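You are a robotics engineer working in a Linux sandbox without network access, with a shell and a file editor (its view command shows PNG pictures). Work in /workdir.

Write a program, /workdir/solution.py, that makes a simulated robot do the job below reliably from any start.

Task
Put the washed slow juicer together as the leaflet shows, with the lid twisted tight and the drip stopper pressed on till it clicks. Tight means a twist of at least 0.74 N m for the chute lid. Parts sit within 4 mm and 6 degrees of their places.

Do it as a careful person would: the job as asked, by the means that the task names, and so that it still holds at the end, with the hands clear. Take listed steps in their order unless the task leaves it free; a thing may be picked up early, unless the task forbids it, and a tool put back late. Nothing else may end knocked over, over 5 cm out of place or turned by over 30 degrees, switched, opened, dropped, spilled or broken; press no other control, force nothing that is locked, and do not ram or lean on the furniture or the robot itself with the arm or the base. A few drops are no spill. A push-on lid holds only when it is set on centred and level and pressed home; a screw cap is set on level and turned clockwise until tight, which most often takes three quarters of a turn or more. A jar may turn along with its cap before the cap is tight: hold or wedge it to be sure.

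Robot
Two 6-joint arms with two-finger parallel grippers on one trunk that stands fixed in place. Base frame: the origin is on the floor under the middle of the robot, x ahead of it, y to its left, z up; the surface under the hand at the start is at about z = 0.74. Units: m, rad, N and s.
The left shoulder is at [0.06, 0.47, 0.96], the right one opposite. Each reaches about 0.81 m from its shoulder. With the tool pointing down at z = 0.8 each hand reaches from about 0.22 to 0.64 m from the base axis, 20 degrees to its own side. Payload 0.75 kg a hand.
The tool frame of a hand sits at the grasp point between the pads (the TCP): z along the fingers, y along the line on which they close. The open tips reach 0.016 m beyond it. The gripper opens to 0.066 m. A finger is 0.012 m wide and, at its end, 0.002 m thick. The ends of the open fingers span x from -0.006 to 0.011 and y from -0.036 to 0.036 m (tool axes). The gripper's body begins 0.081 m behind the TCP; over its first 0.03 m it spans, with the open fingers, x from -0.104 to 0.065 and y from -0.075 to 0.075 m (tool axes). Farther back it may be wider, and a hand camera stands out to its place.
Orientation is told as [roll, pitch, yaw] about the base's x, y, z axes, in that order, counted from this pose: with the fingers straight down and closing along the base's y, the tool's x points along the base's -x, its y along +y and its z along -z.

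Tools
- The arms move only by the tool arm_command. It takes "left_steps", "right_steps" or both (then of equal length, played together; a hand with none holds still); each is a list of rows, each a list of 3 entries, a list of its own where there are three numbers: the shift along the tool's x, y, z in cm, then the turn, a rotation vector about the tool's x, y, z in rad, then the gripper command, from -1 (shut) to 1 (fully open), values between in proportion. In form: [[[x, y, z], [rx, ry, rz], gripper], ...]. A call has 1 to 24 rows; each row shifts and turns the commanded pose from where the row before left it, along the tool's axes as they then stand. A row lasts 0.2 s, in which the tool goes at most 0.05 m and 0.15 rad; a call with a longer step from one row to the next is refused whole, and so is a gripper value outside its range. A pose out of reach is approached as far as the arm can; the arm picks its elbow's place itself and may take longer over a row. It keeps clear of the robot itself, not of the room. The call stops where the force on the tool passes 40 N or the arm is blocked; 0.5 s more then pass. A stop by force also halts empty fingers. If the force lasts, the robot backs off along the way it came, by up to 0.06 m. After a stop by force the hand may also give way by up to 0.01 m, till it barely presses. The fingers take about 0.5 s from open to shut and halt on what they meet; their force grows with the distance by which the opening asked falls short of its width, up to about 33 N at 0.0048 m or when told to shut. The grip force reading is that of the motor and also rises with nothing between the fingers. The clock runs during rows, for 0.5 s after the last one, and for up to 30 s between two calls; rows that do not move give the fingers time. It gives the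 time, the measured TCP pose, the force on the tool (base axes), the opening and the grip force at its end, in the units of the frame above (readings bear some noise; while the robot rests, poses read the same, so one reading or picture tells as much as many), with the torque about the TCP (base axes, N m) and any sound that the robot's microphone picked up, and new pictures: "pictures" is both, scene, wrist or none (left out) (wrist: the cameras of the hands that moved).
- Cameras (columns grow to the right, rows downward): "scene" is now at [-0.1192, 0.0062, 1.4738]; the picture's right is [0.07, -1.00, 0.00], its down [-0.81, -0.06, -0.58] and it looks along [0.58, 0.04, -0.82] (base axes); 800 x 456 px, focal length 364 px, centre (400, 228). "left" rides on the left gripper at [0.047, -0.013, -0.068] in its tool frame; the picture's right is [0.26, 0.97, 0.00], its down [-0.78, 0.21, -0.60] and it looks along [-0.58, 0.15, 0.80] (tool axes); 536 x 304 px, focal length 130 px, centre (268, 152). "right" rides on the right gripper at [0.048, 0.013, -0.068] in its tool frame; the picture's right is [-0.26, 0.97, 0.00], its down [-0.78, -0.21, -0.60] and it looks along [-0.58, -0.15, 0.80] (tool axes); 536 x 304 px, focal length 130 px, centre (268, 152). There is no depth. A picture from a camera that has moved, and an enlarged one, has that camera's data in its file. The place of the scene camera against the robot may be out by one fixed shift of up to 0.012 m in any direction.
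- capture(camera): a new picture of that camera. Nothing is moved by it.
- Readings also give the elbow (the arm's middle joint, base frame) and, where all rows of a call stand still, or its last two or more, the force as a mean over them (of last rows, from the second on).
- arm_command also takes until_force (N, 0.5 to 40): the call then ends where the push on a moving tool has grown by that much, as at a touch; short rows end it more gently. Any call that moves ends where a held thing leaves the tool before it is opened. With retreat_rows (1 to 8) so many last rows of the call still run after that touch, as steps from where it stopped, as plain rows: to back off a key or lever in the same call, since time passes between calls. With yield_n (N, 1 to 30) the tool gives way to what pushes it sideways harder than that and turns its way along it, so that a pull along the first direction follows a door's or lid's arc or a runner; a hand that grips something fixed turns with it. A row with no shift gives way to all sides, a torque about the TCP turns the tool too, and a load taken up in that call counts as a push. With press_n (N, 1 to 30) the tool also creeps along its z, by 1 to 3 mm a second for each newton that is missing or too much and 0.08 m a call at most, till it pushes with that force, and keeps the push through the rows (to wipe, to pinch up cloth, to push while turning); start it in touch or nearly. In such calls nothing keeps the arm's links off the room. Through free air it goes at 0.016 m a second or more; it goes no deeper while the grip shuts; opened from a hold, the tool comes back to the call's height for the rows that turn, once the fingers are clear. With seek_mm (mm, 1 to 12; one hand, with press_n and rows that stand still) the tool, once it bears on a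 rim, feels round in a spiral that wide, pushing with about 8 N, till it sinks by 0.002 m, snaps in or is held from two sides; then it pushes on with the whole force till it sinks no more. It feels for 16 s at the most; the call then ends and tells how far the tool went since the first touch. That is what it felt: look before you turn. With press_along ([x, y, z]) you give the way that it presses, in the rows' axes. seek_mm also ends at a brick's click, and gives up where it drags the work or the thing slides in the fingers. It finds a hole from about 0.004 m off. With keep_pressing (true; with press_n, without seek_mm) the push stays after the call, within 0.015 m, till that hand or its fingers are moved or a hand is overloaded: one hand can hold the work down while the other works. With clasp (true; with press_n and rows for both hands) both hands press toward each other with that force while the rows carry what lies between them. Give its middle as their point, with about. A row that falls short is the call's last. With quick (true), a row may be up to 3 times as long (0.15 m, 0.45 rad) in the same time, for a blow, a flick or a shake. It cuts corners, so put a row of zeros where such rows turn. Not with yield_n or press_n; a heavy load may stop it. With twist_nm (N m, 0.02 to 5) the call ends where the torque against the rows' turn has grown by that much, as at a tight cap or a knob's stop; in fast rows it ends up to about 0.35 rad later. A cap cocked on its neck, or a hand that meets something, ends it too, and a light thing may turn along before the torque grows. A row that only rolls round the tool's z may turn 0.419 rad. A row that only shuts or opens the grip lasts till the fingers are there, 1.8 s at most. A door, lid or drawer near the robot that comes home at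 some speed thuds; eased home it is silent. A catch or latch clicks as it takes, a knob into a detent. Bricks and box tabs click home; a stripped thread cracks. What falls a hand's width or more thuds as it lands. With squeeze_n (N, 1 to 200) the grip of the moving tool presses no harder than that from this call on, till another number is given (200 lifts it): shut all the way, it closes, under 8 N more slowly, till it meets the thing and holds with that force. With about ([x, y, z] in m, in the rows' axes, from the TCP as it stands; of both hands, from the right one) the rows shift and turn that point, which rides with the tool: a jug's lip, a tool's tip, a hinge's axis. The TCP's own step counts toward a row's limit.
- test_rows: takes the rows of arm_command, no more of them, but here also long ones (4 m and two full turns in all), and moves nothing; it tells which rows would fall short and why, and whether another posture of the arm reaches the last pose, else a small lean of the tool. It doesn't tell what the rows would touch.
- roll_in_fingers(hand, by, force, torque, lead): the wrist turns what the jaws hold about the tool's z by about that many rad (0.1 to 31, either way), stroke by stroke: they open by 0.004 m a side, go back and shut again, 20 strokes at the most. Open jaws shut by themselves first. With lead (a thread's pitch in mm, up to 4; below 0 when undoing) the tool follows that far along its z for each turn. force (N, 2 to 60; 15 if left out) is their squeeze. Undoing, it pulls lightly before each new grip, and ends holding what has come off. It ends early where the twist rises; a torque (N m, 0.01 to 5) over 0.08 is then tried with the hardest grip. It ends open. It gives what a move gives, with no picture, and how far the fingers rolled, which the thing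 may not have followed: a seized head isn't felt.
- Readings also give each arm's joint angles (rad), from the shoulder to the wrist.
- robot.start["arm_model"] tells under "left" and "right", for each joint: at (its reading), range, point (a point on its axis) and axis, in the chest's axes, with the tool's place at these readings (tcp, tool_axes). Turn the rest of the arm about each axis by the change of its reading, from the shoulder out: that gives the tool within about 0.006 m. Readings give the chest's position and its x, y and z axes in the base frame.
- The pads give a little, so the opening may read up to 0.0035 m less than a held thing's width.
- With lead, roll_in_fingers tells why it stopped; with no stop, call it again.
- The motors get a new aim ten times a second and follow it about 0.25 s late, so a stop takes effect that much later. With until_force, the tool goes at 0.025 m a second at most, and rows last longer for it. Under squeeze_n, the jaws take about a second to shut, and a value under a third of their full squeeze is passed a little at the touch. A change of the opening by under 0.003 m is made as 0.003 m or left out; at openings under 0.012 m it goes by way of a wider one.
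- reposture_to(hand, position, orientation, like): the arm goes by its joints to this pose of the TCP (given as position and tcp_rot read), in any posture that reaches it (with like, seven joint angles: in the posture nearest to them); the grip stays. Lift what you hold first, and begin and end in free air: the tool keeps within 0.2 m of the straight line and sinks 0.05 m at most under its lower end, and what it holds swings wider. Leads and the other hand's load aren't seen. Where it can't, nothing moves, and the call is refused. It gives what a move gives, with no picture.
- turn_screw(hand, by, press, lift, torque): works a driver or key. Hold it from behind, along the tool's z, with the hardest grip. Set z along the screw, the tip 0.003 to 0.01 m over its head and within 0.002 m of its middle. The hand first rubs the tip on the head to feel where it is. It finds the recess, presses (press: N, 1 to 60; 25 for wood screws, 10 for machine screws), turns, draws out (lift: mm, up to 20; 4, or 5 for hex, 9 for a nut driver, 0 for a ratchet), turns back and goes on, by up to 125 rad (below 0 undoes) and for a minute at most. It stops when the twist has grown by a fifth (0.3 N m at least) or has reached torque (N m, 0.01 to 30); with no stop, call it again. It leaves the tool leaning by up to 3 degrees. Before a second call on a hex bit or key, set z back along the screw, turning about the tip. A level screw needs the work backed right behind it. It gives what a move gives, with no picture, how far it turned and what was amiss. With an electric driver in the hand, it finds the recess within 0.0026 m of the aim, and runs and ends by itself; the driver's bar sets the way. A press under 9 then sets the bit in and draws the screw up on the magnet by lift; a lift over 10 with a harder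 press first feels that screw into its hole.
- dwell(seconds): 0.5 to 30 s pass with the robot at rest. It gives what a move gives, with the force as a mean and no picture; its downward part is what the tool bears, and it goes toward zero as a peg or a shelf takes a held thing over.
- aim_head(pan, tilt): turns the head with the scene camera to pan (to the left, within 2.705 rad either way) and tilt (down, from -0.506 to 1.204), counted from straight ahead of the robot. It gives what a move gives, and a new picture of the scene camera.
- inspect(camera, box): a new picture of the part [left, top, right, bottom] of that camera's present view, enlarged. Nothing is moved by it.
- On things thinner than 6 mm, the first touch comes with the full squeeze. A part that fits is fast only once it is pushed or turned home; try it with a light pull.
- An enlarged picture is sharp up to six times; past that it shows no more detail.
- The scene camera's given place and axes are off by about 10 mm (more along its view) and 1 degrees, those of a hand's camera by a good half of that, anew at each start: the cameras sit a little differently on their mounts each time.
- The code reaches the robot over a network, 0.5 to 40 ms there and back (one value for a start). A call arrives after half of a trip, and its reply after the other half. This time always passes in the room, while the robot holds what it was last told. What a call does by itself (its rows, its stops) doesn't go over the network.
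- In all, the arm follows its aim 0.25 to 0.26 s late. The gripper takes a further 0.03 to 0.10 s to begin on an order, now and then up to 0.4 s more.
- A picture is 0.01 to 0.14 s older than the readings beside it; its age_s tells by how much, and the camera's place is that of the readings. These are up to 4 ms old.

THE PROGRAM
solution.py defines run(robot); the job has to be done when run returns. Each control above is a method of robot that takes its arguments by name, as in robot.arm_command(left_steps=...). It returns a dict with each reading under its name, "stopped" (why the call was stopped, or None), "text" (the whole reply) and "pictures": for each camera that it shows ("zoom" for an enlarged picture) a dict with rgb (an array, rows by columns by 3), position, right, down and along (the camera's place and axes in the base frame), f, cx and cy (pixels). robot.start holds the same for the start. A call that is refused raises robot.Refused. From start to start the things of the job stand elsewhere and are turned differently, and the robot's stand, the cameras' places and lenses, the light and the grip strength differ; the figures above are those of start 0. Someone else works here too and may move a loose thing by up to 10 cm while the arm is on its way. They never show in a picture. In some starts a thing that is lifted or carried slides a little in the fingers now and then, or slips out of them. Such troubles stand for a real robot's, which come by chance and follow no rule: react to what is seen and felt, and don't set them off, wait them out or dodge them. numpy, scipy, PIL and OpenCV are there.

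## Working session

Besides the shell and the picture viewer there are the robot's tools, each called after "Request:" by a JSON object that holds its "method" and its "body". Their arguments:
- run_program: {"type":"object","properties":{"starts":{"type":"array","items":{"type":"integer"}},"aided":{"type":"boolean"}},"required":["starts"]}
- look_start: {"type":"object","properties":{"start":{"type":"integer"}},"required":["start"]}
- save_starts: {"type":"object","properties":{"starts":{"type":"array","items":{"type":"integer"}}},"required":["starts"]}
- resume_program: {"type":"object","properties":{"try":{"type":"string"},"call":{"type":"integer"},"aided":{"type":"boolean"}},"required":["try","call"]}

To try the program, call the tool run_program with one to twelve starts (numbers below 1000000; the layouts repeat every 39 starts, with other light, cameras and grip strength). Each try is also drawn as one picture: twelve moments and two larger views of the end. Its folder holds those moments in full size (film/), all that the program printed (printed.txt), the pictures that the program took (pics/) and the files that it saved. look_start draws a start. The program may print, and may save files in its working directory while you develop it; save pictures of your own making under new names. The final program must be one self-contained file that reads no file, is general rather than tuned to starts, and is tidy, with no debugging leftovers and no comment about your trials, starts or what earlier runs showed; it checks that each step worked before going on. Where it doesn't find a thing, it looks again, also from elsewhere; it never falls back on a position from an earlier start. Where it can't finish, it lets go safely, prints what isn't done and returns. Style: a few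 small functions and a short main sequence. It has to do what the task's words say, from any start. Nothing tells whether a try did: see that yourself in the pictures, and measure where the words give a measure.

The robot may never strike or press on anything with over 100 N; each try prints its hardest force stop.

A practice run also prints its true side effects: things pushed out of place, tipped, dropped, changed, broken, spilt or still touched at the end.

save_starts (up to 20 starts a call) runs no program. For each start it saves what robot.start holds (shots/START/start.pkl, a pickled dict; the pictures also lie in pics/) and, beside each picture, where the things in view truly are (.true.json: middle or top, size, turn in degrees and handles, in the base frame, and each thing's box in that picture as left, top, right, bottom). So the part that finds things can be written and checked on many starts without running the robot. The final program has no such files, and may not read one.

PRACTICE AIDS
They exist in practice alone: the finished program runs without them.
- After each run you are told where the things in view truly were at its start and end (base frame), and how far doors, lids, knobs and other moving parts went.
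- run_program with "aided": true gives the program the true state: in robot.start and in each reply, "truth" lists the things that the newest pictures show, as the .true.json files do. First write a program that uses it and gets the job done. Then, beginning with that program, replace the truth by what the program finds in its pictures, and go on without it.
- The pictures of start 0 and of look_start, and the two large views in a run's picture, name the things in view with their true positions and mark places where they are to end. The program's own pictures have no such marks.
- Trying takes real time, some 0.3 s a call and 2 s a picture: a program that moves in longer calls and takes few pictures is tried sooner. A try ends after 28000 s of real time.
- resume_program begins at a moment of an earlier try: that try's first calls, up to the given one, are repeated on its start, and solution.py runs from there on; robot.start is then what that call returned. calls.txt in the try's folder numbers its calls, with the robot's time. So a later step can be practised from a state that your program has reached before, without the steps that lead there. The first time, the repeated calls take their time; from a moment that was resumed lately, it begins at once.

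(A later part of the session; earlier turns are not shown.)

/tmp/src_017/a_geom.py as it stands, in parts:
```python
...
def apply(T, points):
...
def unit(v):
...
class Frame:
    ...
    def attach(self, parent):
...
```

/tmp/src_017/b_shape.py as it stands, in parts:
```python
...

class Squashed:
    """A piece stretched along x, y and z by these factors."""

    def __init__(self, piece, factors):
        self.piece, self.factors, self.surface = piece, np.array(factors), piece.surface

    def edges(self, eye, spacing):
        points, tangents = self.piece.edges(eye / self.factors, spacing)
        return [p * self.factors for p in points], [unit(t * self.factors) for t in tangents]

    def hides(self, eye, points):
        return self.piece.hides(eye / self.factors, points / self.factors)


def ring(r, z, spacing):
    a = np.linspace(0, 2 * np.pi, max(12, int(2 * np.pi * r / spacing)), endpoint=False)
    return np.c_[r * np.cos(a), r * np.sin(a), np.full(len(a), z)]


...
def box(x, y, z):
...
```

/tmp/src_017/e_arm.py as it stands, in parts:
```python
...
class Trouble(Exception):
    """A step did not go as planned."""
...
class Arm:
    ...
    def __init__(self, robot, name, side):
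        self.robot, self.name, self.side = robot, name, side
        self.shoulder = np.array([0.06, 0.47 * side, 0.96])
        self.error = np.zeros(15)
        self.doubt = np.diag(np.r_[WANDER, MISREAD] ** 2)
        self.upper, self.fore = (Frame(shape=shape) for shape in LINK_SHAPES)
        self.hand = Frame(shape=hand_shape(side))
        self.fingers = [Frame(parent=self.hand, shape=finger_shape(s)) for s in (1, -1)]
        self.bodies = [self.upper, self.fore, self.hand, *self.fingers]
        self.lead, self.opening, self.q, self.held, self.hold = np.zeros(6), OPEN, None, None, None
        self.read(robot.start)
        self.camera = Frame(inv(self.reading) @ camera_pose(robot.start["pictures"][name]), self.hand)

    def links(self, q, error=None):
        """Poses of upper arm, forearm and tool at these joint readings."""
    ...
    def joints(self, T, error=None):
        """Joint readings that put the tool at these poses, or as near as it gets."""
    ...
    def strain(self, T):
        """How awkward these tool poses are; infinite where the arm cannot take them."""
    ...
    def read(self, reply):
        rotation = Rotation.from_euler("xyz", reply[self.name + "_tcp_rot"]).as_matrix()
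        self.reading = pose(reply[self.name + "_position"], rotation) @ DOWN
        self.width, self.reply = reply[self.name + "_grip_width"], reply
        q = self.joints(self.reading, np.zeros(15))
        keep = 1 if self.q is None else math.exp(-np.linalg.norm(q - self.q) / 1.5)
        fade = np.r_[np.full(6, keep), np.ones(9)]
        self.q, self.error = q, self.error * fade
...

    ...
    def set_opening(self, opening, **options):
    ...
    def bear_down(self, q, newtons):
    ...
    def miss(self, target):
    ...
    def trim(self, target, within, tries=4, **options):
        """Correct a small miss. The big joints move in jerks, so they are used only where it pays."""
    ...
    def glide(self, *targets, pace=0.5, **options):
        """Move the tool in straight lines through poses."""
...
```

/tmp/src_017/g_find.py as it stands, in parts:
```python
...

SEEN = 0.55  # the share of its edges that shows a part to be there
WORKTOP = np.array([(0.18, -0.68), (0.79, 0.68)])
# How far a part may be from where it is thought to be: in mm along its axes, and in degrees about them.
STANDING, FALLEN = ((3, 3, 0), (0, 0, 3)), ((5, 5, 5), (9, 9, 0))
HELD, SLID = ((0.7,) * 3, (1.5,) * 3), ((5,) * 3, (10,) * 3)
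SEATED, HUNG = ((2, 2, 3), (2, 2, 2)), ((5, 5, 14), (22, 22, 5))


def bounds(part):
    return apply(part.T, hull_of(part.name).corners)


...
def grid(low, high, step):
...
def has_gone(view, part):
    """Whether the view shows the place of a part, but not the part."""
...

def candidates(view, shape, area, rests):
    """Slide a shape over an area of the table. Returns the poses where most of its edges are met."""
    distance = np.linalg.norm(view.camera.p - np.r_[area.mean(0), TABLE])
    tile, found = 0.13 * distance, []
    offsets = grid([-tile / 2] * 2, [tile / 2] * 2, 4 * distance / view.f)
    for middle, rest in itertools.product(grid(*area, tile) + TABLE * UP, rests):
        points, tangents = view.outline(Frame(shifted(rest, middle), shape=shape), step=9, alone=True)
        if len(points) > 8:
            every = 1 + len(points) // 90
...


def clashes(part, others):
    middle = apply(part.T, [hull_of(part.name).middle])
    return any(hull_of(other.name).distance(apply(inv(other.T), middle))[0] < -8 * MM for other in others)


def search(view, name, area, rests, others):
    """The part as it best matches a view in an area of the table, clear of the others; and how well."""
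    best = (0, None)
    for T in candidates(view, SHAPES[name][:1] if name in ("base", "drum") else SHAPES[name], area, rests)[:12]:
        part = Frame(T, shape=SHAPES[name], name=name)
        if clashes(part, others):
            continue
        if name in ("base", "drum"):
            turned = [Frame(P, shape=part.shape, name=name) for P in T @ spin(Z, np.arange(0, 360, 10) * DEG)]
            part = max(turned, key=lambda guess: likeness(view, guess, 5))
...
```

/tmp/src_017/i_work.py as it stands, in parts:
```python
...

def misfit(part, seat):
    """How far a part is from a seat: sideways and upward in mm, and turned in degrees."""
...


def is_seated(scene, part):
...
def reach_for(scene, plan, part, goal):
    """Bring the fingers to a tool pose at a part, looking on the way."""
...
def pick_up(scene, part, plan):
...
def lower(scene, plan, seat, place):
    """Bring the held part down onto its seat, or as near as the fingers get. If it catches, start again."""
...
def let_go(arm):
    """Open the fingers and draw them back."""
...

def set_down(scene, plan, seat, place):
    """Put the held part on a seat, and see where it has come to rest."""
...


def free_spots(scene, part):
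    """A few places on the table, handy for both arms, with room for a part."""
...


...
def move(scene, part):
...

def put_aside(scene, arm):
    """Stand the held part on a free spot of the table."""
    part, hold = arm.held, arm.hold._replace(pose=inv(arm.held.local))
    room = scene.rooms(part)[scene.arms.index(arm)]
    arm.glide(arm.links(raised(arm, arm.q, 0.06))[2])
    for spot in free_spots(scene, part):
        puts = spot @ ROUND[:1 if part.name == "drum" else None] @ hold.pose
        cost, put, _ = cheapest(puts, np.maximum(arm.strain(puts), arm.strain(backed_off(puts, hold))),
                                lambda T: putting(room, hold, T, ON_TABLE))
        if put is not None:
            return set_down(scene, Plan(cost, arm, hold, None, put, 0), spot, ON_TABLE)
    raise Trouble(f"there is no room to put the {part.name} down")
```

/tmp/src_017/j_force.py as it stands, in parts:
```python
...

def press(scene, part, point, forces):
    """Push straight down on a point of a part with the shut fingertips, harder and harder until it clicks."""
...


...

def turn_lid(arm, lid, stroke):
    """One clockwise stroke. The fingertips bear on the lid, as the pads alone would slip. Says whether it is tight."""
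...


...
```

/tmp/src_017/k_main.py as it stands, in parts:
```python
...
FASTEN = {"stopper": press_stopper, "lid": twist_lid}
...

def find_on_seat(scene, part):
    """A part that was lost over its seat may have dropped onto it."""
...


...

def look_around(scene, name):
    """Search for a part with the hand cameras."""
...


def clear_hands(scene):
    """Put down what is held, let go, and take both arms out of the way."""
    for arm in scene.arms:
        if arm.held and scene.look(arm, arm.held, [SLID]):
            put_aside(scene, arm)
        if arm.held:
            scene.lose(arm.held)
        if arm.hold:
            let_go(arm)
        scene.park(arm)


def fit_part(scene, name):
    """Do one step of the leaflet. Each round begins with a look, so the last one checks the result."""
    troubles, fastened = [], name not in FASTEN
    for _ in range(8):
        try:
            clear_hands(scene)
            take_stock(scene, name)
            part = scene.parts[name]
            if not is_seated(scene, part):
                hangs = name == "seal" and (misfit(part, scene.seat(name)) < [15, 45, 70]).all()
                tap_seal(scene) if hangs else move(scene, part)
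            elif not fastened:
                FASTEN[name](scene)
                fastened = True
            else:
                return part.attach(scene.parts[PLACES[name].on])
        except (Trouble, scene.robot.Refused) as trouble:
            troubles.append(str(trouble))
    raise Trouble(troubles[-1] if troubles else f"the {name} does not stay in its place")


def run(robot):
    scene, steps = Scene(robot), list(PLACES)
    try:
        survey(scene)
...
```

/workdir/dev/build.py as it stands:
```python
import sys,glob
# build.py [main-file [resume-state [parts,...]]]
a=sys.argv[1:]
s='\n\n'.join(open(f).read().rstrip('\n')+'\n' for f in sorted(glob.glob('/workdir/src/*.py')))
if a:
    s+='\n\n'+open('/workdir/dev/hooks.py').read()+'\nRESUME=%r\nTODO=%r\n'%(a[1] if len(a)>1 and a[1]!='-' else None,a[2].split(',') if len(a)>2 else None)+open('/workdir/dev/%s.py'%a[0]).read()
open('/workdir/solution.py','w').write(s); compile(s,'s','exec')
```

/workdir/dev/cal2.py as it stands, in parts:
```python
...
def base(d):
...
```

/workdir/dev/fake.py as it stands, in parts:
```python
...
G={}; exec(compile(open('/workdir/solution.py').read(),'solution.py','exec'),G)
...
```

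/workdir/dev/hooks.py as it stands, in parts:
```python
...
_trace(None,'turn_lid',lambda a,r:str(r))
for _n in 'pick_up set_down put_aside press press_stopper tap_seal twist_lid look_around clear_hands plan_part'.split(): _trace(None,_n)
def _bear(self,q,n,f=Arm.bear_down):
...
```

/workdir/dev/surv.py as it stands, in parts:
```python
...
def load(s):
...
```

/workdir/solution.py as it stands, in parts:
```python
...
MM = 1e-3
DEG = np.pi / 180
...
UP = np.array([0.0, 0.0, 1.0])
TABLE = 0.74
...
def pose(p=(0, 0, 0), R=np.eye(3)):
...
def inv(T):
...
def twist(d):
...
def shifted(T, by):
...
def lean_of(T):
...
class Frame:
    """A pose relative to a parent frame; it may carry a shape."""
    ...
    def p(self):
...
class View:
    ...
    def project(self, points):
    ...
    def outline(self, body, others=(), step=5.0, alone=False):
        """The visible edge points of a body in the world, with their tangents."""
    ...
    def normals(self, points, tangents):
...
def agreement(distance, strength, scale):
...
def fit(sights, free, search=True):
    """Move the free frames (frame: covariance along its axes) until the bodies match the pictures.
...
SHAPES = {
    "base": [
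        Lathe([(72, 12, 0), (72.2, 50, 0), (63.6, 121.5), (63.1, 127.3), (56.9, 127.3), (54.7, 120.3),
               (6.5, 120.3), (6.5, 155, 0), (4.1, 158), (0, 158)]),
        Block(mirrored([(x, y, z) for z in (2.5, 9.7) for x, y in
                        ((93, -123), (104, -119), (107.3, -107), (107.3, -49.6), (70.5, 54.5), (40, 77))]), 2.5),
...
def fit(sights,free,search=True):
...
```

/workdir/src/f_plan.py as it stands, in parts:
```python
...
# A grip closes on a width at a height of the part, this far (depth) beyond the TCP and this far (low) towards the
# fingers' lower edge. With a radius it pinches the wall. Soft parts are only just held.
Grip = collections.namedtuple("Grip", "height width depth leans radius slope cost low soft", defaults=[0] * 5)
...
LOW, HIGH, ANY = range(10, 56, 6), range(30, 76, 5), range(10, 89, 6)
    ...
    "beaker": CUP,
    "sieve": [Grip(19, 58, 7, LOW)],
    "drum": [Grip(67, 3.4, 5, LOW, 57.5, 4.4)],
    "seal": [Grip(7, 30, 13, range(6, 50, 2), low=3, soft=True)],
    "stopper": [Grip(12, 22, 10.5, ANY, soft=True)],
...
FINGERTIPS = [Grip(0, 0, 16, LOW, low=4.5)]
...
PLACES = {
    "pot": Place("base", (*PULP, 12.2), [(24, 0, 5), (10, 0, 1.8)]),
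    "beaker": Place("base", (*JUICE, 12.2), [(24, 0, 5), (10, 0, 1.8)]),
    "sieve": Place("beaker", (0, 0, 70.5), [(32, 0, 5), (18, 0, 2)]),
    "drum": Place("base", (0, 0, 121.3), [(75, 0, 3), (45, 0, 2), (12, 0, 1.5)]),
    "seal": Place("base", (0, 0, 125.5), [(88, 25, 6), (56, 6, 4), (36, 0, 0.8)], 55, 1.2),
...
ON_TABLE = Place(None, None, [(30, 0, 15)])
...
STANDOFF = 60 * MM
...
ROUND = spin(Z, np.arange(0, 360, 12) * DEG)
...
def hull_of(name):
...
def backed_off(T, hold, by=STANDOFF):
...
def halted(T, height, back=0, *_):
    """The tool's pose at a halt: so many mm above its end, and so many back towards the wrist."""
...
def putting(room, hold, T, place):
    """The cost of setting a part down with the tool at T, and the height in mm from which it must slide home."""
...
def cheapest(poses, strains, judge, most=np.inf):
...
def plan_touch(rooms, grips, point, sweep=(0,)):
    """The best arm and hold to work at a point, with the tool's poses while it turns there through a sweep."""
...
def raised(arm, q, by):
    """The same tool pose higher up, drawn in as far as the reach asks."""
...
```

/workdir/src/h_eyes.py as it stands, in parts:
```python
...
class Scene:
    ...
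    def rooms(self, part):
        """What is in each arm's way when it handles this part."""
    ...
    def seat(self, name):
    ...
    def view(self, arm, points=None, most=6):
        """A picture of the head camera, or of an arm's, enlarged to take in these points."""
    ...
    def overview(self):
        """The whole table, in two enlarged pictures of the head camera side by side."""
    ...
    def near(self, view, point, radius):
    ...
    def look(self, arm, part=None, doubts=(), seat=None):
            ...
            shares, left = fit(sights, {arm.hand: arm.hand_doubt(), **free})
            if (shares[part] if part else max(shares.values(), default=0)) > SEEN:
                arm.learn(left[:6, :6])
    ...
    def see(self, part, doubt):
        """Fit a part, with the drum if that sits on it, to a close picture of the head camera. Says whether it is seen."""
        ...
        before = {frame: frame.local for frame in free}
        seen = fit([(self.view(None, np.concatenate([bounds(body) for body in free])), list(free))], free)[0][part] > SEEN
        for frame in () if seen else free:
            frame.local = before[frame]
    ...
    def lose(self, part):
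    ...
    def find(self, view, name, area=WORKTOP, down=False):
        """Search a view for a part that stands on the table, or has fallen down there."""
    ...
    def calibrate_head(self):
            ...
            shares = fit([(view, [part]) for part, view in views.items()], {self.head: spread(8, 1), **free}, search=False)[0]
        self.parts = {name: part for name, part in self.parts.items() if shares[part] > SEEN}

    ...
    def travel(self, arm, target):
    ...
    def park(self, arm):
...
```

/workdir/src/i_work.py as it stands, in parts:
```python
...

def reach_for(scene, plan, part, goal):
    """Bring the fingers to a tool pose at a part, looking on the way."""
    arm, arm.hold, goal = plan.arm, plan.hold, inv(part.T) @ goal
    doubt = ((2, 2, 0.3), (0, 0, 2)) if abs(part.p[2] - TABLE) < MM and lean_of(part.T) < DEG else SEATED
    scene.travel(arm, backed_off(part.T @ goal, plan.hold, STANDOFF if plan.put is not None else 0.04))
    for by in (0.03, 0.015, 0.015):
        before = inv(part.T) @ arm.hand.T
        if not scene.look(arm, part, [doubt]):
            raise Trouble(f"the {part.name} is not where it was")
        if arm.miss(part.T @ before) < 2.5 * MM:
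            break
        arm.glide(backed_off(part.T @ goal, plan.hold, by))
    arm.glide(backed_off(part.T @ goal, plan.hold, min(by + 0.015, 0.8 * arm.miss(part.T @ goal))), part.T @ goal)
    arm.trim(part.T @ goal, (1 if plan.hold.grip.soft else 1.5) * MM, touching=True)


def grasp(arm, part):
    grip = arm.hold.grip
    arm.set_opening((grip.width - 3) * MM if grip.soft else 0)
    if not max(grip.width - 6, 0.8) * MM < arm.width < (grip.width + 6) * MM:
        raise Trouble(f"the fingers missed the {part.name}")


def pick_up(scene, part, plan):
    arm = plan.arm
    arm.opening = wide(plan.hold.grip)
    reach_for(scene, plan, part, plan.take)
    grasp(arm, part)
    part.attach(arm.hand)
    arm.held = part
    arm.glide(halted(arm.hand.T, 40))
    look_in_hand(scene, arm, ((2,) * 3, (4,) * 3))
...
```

```bash
cd /workdir && python3 - <<'E'
import re
def sub(f,a,b,n=1):
    s=open('src/'+f).read(); assert s.count(a)>=1,(f,a); open('src/'+f,'w').write(s.replace(a,b) if n==0 else s.replace(a,b,n))
# shapes
s=open('src/b_shape.py').read(); s=s[:s.index('class Squashed')]+s[s.index('def ring('):]; open('src/b_shape.py','w').write(s)
# arm
sub('e_arm.py','''        self.read(robot.start)
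''','''        self.heard = ""
        self.read(robot.start)
''')
sub('e_arm.py','''        self.width, self.reply = reply[self.name + "_grip_width"], reply
''','''        self.width, self.reply = reply[self.name + "_grip_width"], reply
        self.heard += reply["text"].partition("heard:")[2]
''')
# plan
sub('f_plan.py','Grip(19, 58, 7, LOW)','Grip(22, 58, 11, LOW)')
sub('f_plan.py','Grip(7, 30, 13, range(6, 50, 2), low=3, soft=True)','Grip(6.5, 30, 12.5, range(6, 50, 2), low=2, soft=True)')
sub('f_plan.py','Soft parts are only just held.','Soft parts are held gently.')
# find
sub('g_find.py','''SEEN = 0.55  # the share of its edges that shows a part to be there
''','')
sub('g_find.py','SEATED, HUNG = ((2, 2, 3), (2, 2, 2)), ((5, 5, 14), (22, 22, 5))','SEATED, CAUGHT = ((2, 2, 3), (2, 2, 2)), ((2, 2, 3), (8, 8, 2))')
sub('g_find.py','''def bounds(part):''','''def shows(shares, part):
    """Whether enough of a part's edges were found. Those of clear parts are faint."""
    return shares[part] > (0.42 if part.name in ("beaker", "drum") else 0.55)


def bounds(part):''')
s=open('src/g_find.py').read()
a,b=s.index('def candidates('),s.index('def clashes(')
s=s[:a]+'''def candidates(view, shape, poses, offsets):
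    """Slide a shape from each pose by each offset. Returns the poses where most of its edges are met, best first."""
    found = []
    for T in poses:
        points, tangents = view.outline(Frame(T, shape=shape), step=9, alone=True)
        if len(points) > 8:
            every = 1 + len(points) // 90
            points, tangents = points[::every], tangents[::every]
            misses = view.misses(view.project(points + offsets[:, None]), view.normals(points, tangents))
            score = agreement(*misses[1:], 4).mean(1)
            found.append((score.max(), shifted(T, offsets[score.argmax()])))
    return [T for _, T in sorted(found, key=lambda entry: -entry[0])]


def perches(view, part, seat):
    """The poses, level or aslant, in which a part best matches a view as caught above its seat."""
    middle, top = pose(hull_of(part.name).middle[2] * UP), PLACES[part.name].halts[-1][0]
    tilts = [twist(np.r_[0, 0, 0, axis]) for lean in (0.01, 0.25, 0.5, 0.75, 1) for axis in ring(lean, 0, 1)]
    poses = [shifted(seat @ middle @ tilt @ inv(middle), top / 2 * MM * UP) for tilt in tilts[11:]]
    offsets = np.array(box((-2, 0, 2), (-2, 0, 2), np.arange(-top / 2, top / 2, 1.5))) * MM
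    return candidates(view, part.shape, poses, offsets)[:3]


'''+s[b:]
s=s.replace("[0] < -8 * MM for other","[0] < 0 for other")
s=s.replace('''    best = (0, None)
    for T in candidates(view, SHAPES[name][:1] if name in ("base", "drum") else SHAPES[name], area, rests)[:12]:
''','''    distance = np.linalg.norm(view.camera.p - np.r_[area.mean(0), TABLE])
    tile, keyed, best = 0.13 * distance, name in ("base", "drum"), (0, None)
    poses = [shifted(rest, middle + TABLE * UP) for middle, rest in itertools.product(grid(*area, tile), rests)]
    offsets = grid([-tile / 2] * 2, [tile / 2] * 2, 4 * distance / view.f)
    for T in candidates(view, SHAPES[name][:1] if keyed else SHAPES[name], poses, offsets)[:12]:
''').replace('''        if name in ("base", "drum"):
            turned''','''        if keyed:
            turned''')
open('src/g_find.py','w').write(s)
# eyes
sub('h_eyes.py','if (shares[part] if part else max(shares.values(), default=0)) > SEEN:','if any(shows(shares, body) for body in ([part] if part else list(shares))):')
sub('h_eyes.py','''        seen = fit([(self.view(None, np.concatenate([bounds(body) for body in free])), list(free))], free)[0][part] > SEEN
''','''        view = self.view(None, np.concatenate([bounds(body) for body in free]))
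        seen = shows(fit([(view, list(free))], free)[0], part)
''')
sub('h_eyes.py','if shares[part] > SEEN}','if shows(shares, part)}')
# work
s=open('src/i_work.py').read()
a,b=s.index('def reach_for('),s.index('def pick_up(')
s=s[:a]+'''def reach_for(scene, plan, part, goal):
    """Bring the fingers to a tool pose at a part, in steps, until two looks in a row agree on where the part is."""
    arm, arm.hold, goal = plan.arm, plan.hold, inv(part.T) @ goal
    doubt = ((5, 5, 0.3), (0, 0, 2)) if abs(part.p[2] - TABLE) < MM and lean_of(part.T) < DEG else SEATED
    scene.travel(arm, backed_off(part.T @ goal, plan.hold, STANDOFF if plan.put is not None else 0.04))
    for look, by in enumerate((0.03, 0.03, 0.015, 0.015)):
        before = inv(part.T) @ arm.hand.T
        seen = scene.look(arm, part, [doubt])
        shift = arm.miss(part.T @ before)
        if not seen or look == 1 and shift > 4 * MM:
            scene.lose(part)
            raise Trouble(f"the {part.name} is not where it was")
        if look == 0:
            first = shift
        elif max(shift, first * (look == 1)) < 2.5 * MM:
            break
        else:
            arm.glide(backed_off(part.T @ goal, plan.hold, by))
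    arm.glide(backed_off(part.T @ goal, plan.hold, min(by + 0.015, 0.8 * arm.miss(part.T @ goal))), part.T @ goal)
    arm.trim(part.T @ goal, (1 if plan.hold.grip.soft else 1.5) * MM, touching=True)
    return part.T @ goal


def grasp(arm, part):
    grip = arm.hold.grip
    arm.set_opening(0, squeeze_n=GENTLE if grip.soft else 200)
    if not max(grip.width - 9, 0.8) * MM < arm.width < (grip.width + 6) * MM:
        raise Trouble(f"the fingers missed the {part.name}")


'''+s[b:]
open('src/i_work.py','w').write(s)
E
grep -n "SQUEEZE *=" runs/009_start0/solution.py; grep -n "seal" runs/009_start*/log.txt | grep -i -E "grasp|w2[0-9]" | head -5; grep -n "text" dev/fake.py | head -3
```

```text
976:SQUEEZE = {"seal": 6}
10:        s.r={k:v for k,v in s.start.items() if k not in('pictures',)}; s.r.update(text='',stopped=None); s.w=0; s.A={}; s.cmd={}
22:        s.r['text']='heard: snap' if k.get('press_n',0)>15 else ''
```

```bash
cd /workdir && python3 - <<'E'
def sub(f,a,b):
    s=open('src/'+f).read(); assert s.count(a)>=1,(f,a); open('src/'+f,'w').write(s.replace(a,b,1))
def cut(f,a,b,new):
    s=open('src/'+f).read(); i=s.index(a); j=s.index(b,i) if b else len(s); open('src/'+f,'w').write(s[:i]+new+s[j:])
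sub('i_work.py','''def misfit(''','''GENTLE = 6  # N, the squeeze for rubber


def misfit(''')
cut('i_work.py','def reach_for(','def grasp(','''def sight(scene, arm, part):
    """Look at a part that the hand is near. Returns how far the two were off from what was thought."""
    standing = abs(part.p[2] - TABLE) < MM and lean_of(part.T) < DEG
    before = inv(part.T) @ arm.hand.T
    if not scene.look(arm, part, [((5, 5, 0.3), (0, 0, 2))] if standing else [SEATED, CAUGHT]):
        scene.lose(part)
        raise Trouble(f"the {part.name} is not where it was")
    return arm.miss(part.T @ before)


def reach_for(scene, plan, part, goal):
    """Bring the fingers to a tool pose at a part, looking on the way. Returns that pose as it was last seen."""
    arm, arm.hold, goal = plan.arm, plan.hold, inv(part.T) @ goal
    scene.travel(arm, backed_off(part.T @ goal, plan.hold, STANDOFF if plan.put is not None else 0.04))
    surprise = sight(scene, arm, part)
    if sight(scene, arm, part) > 4 * MM:
        raise Trouble(f"the {part.name} does not keep still")
    for by in (0.03, 0.015):
        if surprise > 2.5 * MM:
            arm.glide(backed_off(part.T @ goal, plan.hold, by))
            surprise = sight(scene, arm, part)
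    goal = part.T @ goal
    arm.glide(backed_off(goal, plan.hold, 0.8 * arm.miss(goal)), goal)
    arm.trim(goal, (1 if plan.hold.grip.soft else 1.5) * MM, touching=True)
    return goal


''')
cut('i_work.py','def set_down(','def free_spots(','''def find_on_seat(scene, part, seat, arm=None):
    """Look for a part on its seat or caught above it: with the head camera, and with an arm's if one is there."""
    def is_at(T, doubt):
        part.local = T
        return scene.look(arm, part, [doubt]) if arm else scene.see(part, doubt)

    last = part.local
    if is_at(seat, SEATED):
        return True
    view = scene.view(arm, np.r_[bounds(part), bounds(part) + 0.05 * UP], 3 if arm else 6)
    if any(is_at(T, CAUGHT) for T in perches(view, part, seat)):
        return True
    part.local = last
    return False


def set_down(scene, plan, seat, place):
    """Put the held part on a seat, and see where it has come to rest."""
    part = plan.arm.held
    lower(scene, plan, seat, place)
    let_go(plan.arm)
    if not find_on_seat(scene, part, seat, plan.arm):
        scene.lose(part)


''')
cut('i_work.py','def put_aside(',None,'''def put_aside(scene, arm):
    """Stand the held part on a free spot of the table."""
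    part = arm.held
    scene.look(arm, part, [HELD, SLID])
    hold, room = arm.hold._replace(pose=inv(part.local)), scene.rooms(part)[scene.arms.index(arm)]
    arm.glide(arm.links(raised(arm, arm.q, 0.06))[2])
    for spot in free_spots(scene, part):
        puts = spot @ ROUND[:1 if part.name == "drum" else None] @ hold.pose
        put = cheapest(puts, np.maximum(arm.strain(puts), arm.strain(backed_off(puts, hold))),
                       lambda T: putting(room, hold, T, ON_TABLE))[1]
        if put is not None:
            scene.travel(arm, halted(put, 30))
            scene.look(arm, part, [HELD, SLID])
            arm.glide(halted(put, -1), pace=0.2, touching=True)
            return let_go(arm)
    raise Trouble(f"there is no room to put the {part.name} down")
''')
cut('j_force.py','def press(','def turn_lid(','''def point_at(scene, part, start, end):
    """Bring the shut fingertips to a point over a part, from where they can go on to a second point.
    Returns the arm, and the tool's poses at the two."""
    plan = plan_touch(scene.rooms(part), FINGERTIPS, end)
    plan.arm.opening = 0
    over = reach_for(scene, plan, part, shifted(plan.take[0], start - end))
    return plan.arm, over, shifted(over, end - start)


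def draw_back(arm, over):
    arm.glide(over, backed_off(over, arm.hold, 0.045), pace=0.3)
    arm.hold = None


def press_stopper(scene):
    """Push straight down on the stopper, harder and harder, until it clicks. The drum gives a little under it."""
    stopper = scene.parts["stopper"]
    arm, over, touch = point_at(scene, stopper, *apply(stopper.T, np.outer([22, 16], UP) * MM))
    arm.glide(touch, pace=0.2, touching=True)
    arm.heard = ""
    for newtons in (12, 24, 32):
        arm.bear_down(arm.joints(halted(touch, -4)), newtons)
        if "snap" in arm.heard or "click" in arm.heard:
            break
    arm.bear_down(arm.joints(touch), 0)
    draw_back(arm, over)
    if not scene.look(arm, stopper, [SEATED]):
        scene.lose(stopper)
    if "snap" not in arm.heard and "click" not in arm.heard:
        raise Trouble("the stopper has not clicked")


def hangs(scene, part):
    """Whether a part is the seal, caught on the tip of the shaft."""
    aside, height, _ = misfit(part, scene.seat(part.name))
    return part.name == "seal" and aside < 12 and 4 < height < 45


def tap_seal(scene):
    """A seal that hangs aslant on the shaft slides down when its high side is nudged level."""
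    seal, seat = scene.parts["seal"], scene.seat("seal")
    outward = -unit(seal.T[:3, 2] * [1, 1, 0])
    middle = apply(seal.T, 5 * MM * UP)
    high = middle + 9 * MM * seal.T[:3, 2] + 11.5 * MM * unit(outward - (outward @ seal.T[:3, 2]) * seal.T[:3, 2])
    arm, over, level = point_at(scene, seal, high, np.r_[seat[:2, 3], middle[2] + 2 * MM] + 12 * MM * outward)
    arm.glide(level, pace=0.15, touching=True)
    arm.trim(level, MM, 2, touching=True)
    draw_back(arm, over)
    if not find_on_seat(scene, seal, seat, arm):
        scene.lose(seal)


''')
cut('k_main.py','def find_on_seat(','def look_around(','''def recover(scene, view, name):
    """Find a part that is missing: first round where it was last seen, then all over the table."""
    if part := scene.lost.get(name):
        if name in PLACES and PLACES[name].on in scene.parts and misfit(part, scene.seat(name))[0] < 60:
            if find_on_seat(scene, part, scene.seat(name)):
                scene.parts[name] = scene.lost.pop(name)
                return
        around = (part.p[:2] + [[-0.25], [0.25]]).clip(*WORKTOP)
        if scene.find(view, name, around) or scene.find(view, name, around, down=True):
            return
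    scene.find(view, name)


def take_stock(scene, name):
    """Look the table over, find what has moved or fallen, and make sure of this part and of the base."""
    view = scene.overview()
    for part in [part for part in scene.parts.values() if not part.parent and part.p[2] < TABLE + 0.01]:
        if has_gone(view, part):
            scene.lose(part)
    for missing in [other for other in SHAPES if other not in scene.parts]:
        recover(scene, view, missing)
    for wanted in ("base", name):
        if wanted not in scene.parts:
            look_around(scene, wanted)
    scene.see(scene.parts["base"], STANDING)


''')
cut('k_main.py','def clear_hands(','def run(','''def clear_hands(scene):
    """Put down what is held, let go, and take both arms out of the way."""
    for arm in scene.arms:
        if arm.held:
            arm.set_opening(0)
            put_aside(scene, arm) if arm.width > 0.8 * MM else scene.lose(arm.held)
        if arm.hold:
            let_go(arm)
        scene.park(arm)


def fit_part(scene, name):
    """Do one step of the leaflet. Each round begins with a look, so the last one checks the result."""
    troubles, fastened = collections.Counter(), name not in FASTEN
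    for _ in range(9):
        try:
            clear_hands(scene)
            take_stock(scene, name)
            part = scene.parts[name]
            if not is_seated(scene, part):
                tap_seal(scene) if hangs(scene, part) else move(scene, part)
            elif not fastened:
                FASTEN[name](scene)
                fastened = True
            else:
                return part.attach(scene.parts[PLACES[name].on])
        except (Trouble, scene.robot.Refused) as trouble:
            troubles[str(trouble)] += 1
            if troubles[str(trouble)] == 3:
                break
    if name in scene.parts and hangs(scene, scene.parts[name]):
        return scene.parts.pop(name)  # the auger pushes it home, or does not reach its own seat
    raise Trouble("; ".join(troubles) or f"the {name} does not stay in its place")


''')
E
sed -i "s/'pick_up set_down put_aside press press_stopper/'pick_up set_down put_aside press_stopper/" dev/hooks.py; cat dev/fake.py | cut -c1-220
```

```text
# runs solution.py against a kinematic stand-in (no pictures) to catch plain errors
import sys,pickle,json,types,os; sys.path.insert(0,'/workdir/dev'); import util, numpy as np
from scipy.spatial.transform import Rotation as Rot
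os.makedirs('/tmp/fake'+sys.argv[1],exist_ok=True); os.chdir('/tmp/fake'+sys.argv[1])
G={}; exec(compile(open('/workdir/solution.py').read(),'solution.py','exec'),G)
class Robot:
    Refused=ValueError
    def __init__(s,st):
        s.start=pickle.load(open(f'/workdir/shots/{st}/start.pkl','rb')); s.start['truth']=json.load(open(f'/workdir/shots/{st}/pics/000_scene.true.json'))['things']
        s.r={k:v for k,v in s.start.items() if k not in('pictures',)}; s.r.update(text='',stopped=None); s.w=0; s.A={}; s.cmd={}
    def arm_command(s,**k):
        for h in('left','right'):
            if h+'_steps' in k:
                A=s.A.setdefault(h,G['Arm'](s,h,1 if h=='left' else -1)); p,R=s.cmd.get(h) or util.pose(s.r,h); assert len(k[h+'_steps'])<=24
                for d,v,g in k[h+'_steps']:
                    assert np.linalg.norm(d)<=5 and np.linalg.norm(v)<=.15,(d,v)
                    p=p+R@np.array(d)/100; R=R@util.rv2R(v); s.r['time']+=.2
                    aim=A.joints(G['pose'](p,R)); A.q=A.q.clip(aim-G['SLACK'],aim+G['SLACK'])
                s.cmd[h]=p,R; T=A.links(A.q)[2]; p,R=T[:3,3],T[:3,:3]
                s.r[h+'_position']=p; s.r[h+'_tcp_rot']=Rot.from_matrix(R@util.D).as_euler('xyz'); s.r[h+'_grip_width']=max((g+1)*.033,s.w if g==-1 else 0)
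        s.r['time']+=.5
        s.r['text']='heard: snap' if k.get('press_n',0)>15 else ''
        s.r['stopped']=None
        if 'twist_nm' in k:
            s.tw=getattr(s,'tw',0)+1; s.r['stopped']='twist' if s.tw>2 else None
        if s.r['stopped']: s.cmd={}
        return dict(s.r)
    def aim_head(s,**k): return dict(s.r,pictures=s.start['pictures'])
    def inspect(s,camera,box): return dict(s.r,pictures={'zoom':s.start['pictures'][camera]})
for st in sys.argv[1:]:
    rb=Robot(st)
    G['fit']=G['_fit']=lambda sights,free,search=True:(G['collections'].defaultdict(lambda:1.,{0:1.}),np.eye(6*len(free))*1e-6)
    G['View'].find_edges=lambda s:None
    G['has_gone']=lambda v,p:False
    def fa(scene):
        for n in G['SHAPES']: scene.parts[n]=G['Frame'](G['true_pose'](n),shape=G['SHAPES'][n],name=n)
    G['Scene'].find_all=fa
    g=G.setdefault('_grasp',G['grasp'])
    def grasp(arm,part): rb.w=arm.hold.grip.width/1e3; g(arm,part)
    G['grasp']=grasp
    G['run'](rb); print(st,'time',round(rb.r['time']),'calls',G['TR'].n,[l.strip() for l in open('log.txt') if 'TROUBLE' in l])
```

```bash
cd /workdir && python3 - <<'E'
def sub(f,a,b):
    s=open(f).read(); assert s.count(a)>=1,(f,a); open(f,'w').write(s.replace(a,b,1))
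sub('src/k_main.py','''    if name in scene.parts and hangs(scene, scene.parts[name]):
        return scene.parts.pop(name)  # the auger pushes it home, or does not reach its own seat
    raise Trouble("; ".join(troubles) or f"the {name} does not stay in its place")
''','''    if name not in scene.parts or not hangs(scene, scene.parts[name]):  # the auger can still push the seal home
        raise Trouble("; ".join(troubles) or f"the {name} does not stay in its place")
''')
sub('dev/fake.py',"s.r['text']='heard: snap' if k.get('press_n',0)>15 else ''","s.r['text']='heard: snap'")
sub('dev/fake.py',"s.r.update(text='',stopped=None)","s.start['text']='';s.r.update(text='',stopped=None)")
sub('dev/fake.py',"G['has_gone']=","G['shows']=lambda s,p:True; G['has_gone']=")
E
python3 -c "
import pickle; print(pickle.load(open('/workdir/shots/0/start.pkl','rb')).keys())"
export OMP_NUM_THREADS=1 OPENBLAS_NUM_THREADS=1; python3 dev/build.py main_log && (time python3 dev/fake.py 3) 2>&1 | tail -8; cat dev/plantest.py | cut -c1-200
```

```text
dict_keys(['stopped', 'text', 'time', 'left_position', 'left_tcp_rot', 'left_contact_force', 'left_moment', 'left_grip_width', 'left_grip_force', 'left_joint angles', 'left_elbow', 'right_position', 'right_tcp_rot', 'right_contact_force', 'right_moment', 'right_grip_width', 'right_grip_force', 'right_joint angles', 'right_elbow', 'chest position', 'chest axes', 'head pan, tilt', 'pictures', 'arm_model'])
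The juicer is put together.
3 time 368 calls 482 []

real	0m54.539s
user	0m53.770s
sys	0m0.347s
from lib import *
import json,types
NAMES={'juicer motor base':'base','juice beaker':'beaker','pulp pot':'pot','froth sieve':'sieve','juicer drum':'drum','shaft seal':'seal','wiper cage':'cage','strainer basket':'basket','juicer auger':
OFF=dict(drum=(-.002,.0112,0),base=(0,.023,0))
def world(things):
    return {NAMES[t['name']]:Frame(pose(np.r_[t['centre'][:2],.74])@spin(Z,t['yaw']*DEG)@pose(OFF.get(NAMES[t['name']],(0,0,0))),shape=SHAPES[NAMES[t['name']]],name=NAMES[t['name']]) for t in things i
if __name__=='__main__':
  for s in map(int,sys.argv[1:]):
    st=pickle.load(open(f'/workdir/shots/{s}/start.pkl','rb')); W=world(json.load(open(f'/workdir/shots/{s}/pics/000_scene.true.json'))['things'])
    robot=types.SimpleNamespace(start=st); arms=[Arm(robot,n,k) for n,k in (('left',1),('right',-1))]; out=[]; t0=time.time()
    for n,pl in PLACES.items():
        goal=W[pl.on].T@pose(np.array(pl.seat)*MM)
        rooms=[Room(a,[b for k,b in W.items() if k!=n]+[Frame(shape=TRUNK)],max(W[n].p[0]+.11,W['base'].p[0]+.14)) for a in arms]
        p=plan_move(rooms,n,W[n].T,goal,pl)
        out.append(n[:4]+':'+('NONE' if not p else '%s%.0f%s%s,%.0f%s'%(p.arm.name[0],180-lean_of(p.hold.pose)/DEG,'f'*int(p.hold.pose[2,0]>0),'p'*(p.hold.grip.radius>0),p.cost,(',d%.0f'%(p.drop) if p
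        W[n].local=goal
        if n in('stopper','lid'):
            try:
                p=plan_touch(rooms,FINGERTIPS,W[n].p+.018*UP) if n=='stopper' else plan_touch(rooms,CHUTE_FOOT,W[n].p,STROKE)
                out.append('[%s%.0f%s,%.0f]'%(p.arm.name[0],180-lean_of(p.hold.pose)/DEG,'f'*int(p.hold.pose[2,0]>0),p.cost))
            except Trouble: out.append('[NONE]')
    print(s,' '.join(out),'%.0fs'%(time.time()-t0),flush=True)
```

```bash
cd /workdir/dev && export OMP_NUM_THREADS=1 OPENBLAS_NUM_THREADS=1; (python3 plantest.py 0 1 2 3 4 5 6 7 8 9 > /tmp/p1.txt &  python3 plantest.py 10 11 12 13 14 15 16 17 18 19 > /tmp/p2.txt; wait); cat /tmp/p1.txt /tmp/p2.txt | awk '{print $1,$4,$6,$7,$8,$NF}'; grep -c NONE /tmp/p1.txt /tmp/p2.txt
```

```text
0 siev:r22,5 seal:l18,12,d28 stop:l16,3 [l10,1] 37s
1 siev:r22,5 seal:l30,16,d39 stop:l10,2 [l10,1] 20s
2 siev:r34,6 seal:l18,12,d28 stop:l10,2 [l10,1] 34s
3 siev:l10,4 seal:l14f,11,d22 stop:l10,3 [l10,1] 32s
4 siev:l10,4 seal:l28,15,d37 stop:l10,3 [l10,1] 20s
5 siev:l10,4 seal:l6f,6,d10 stop:l10,3 [l10,1] 43s
6 siev:r16,5 seal:r28,16,d37 stop:l16,3 [l16,1] 19s
7 siev:l10,4 seal:l18,11,d28 stop:l10,3 [l10,1] 25s
8 siev:l10,4 seal:l22,13,d32 stop:l10,3 [l10,1] 18s
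9 siev:l28,5 seal:r30,15,d39 stop:l10,3 [l10,1] 19s
10 siev:r40f,6 seal:l30,16,d38 stop:l10,2 [l10,1] 25s
11 siev:l10,4 seal:l38,22,d45 stop:l10f,6 [l10,1] 47s
12 siev:r16,5 seal:r22,13,d32 stop:l10,3 [l10,1] 27s
13 siev:r22,5 seal:l14,11,d24 stop:l10,3 [l10,1] 33s
14 siev:r28,5 seal:r18,12,d28 stop:l10,2 [l10,1] 29s
15 siev:r22,5 seal:l12,9,d22 stop:l10,3 [l10,1] 44s
16 siev:r40,6 seal:l38,18,d45 stop:l16,2 [l16,1] 11s
17 siev:r16,5 seal:r12,9,d22 stop:l10,2 [l10,1] 27s
18 siev:r52,7 seal:l18,12,d28 stop:l10,3 [l10,1] 24s
19 siev:r40,6 seal:l38,18,d45 stop:l16,2 [l16,1] 10s
/tmp/p1.txt:0
/tmp/p2.txt:0
```

```bash
cd /workdir && python3 dev/build.py main_log - drum,seal,stopper
```

```text
(no output)
```

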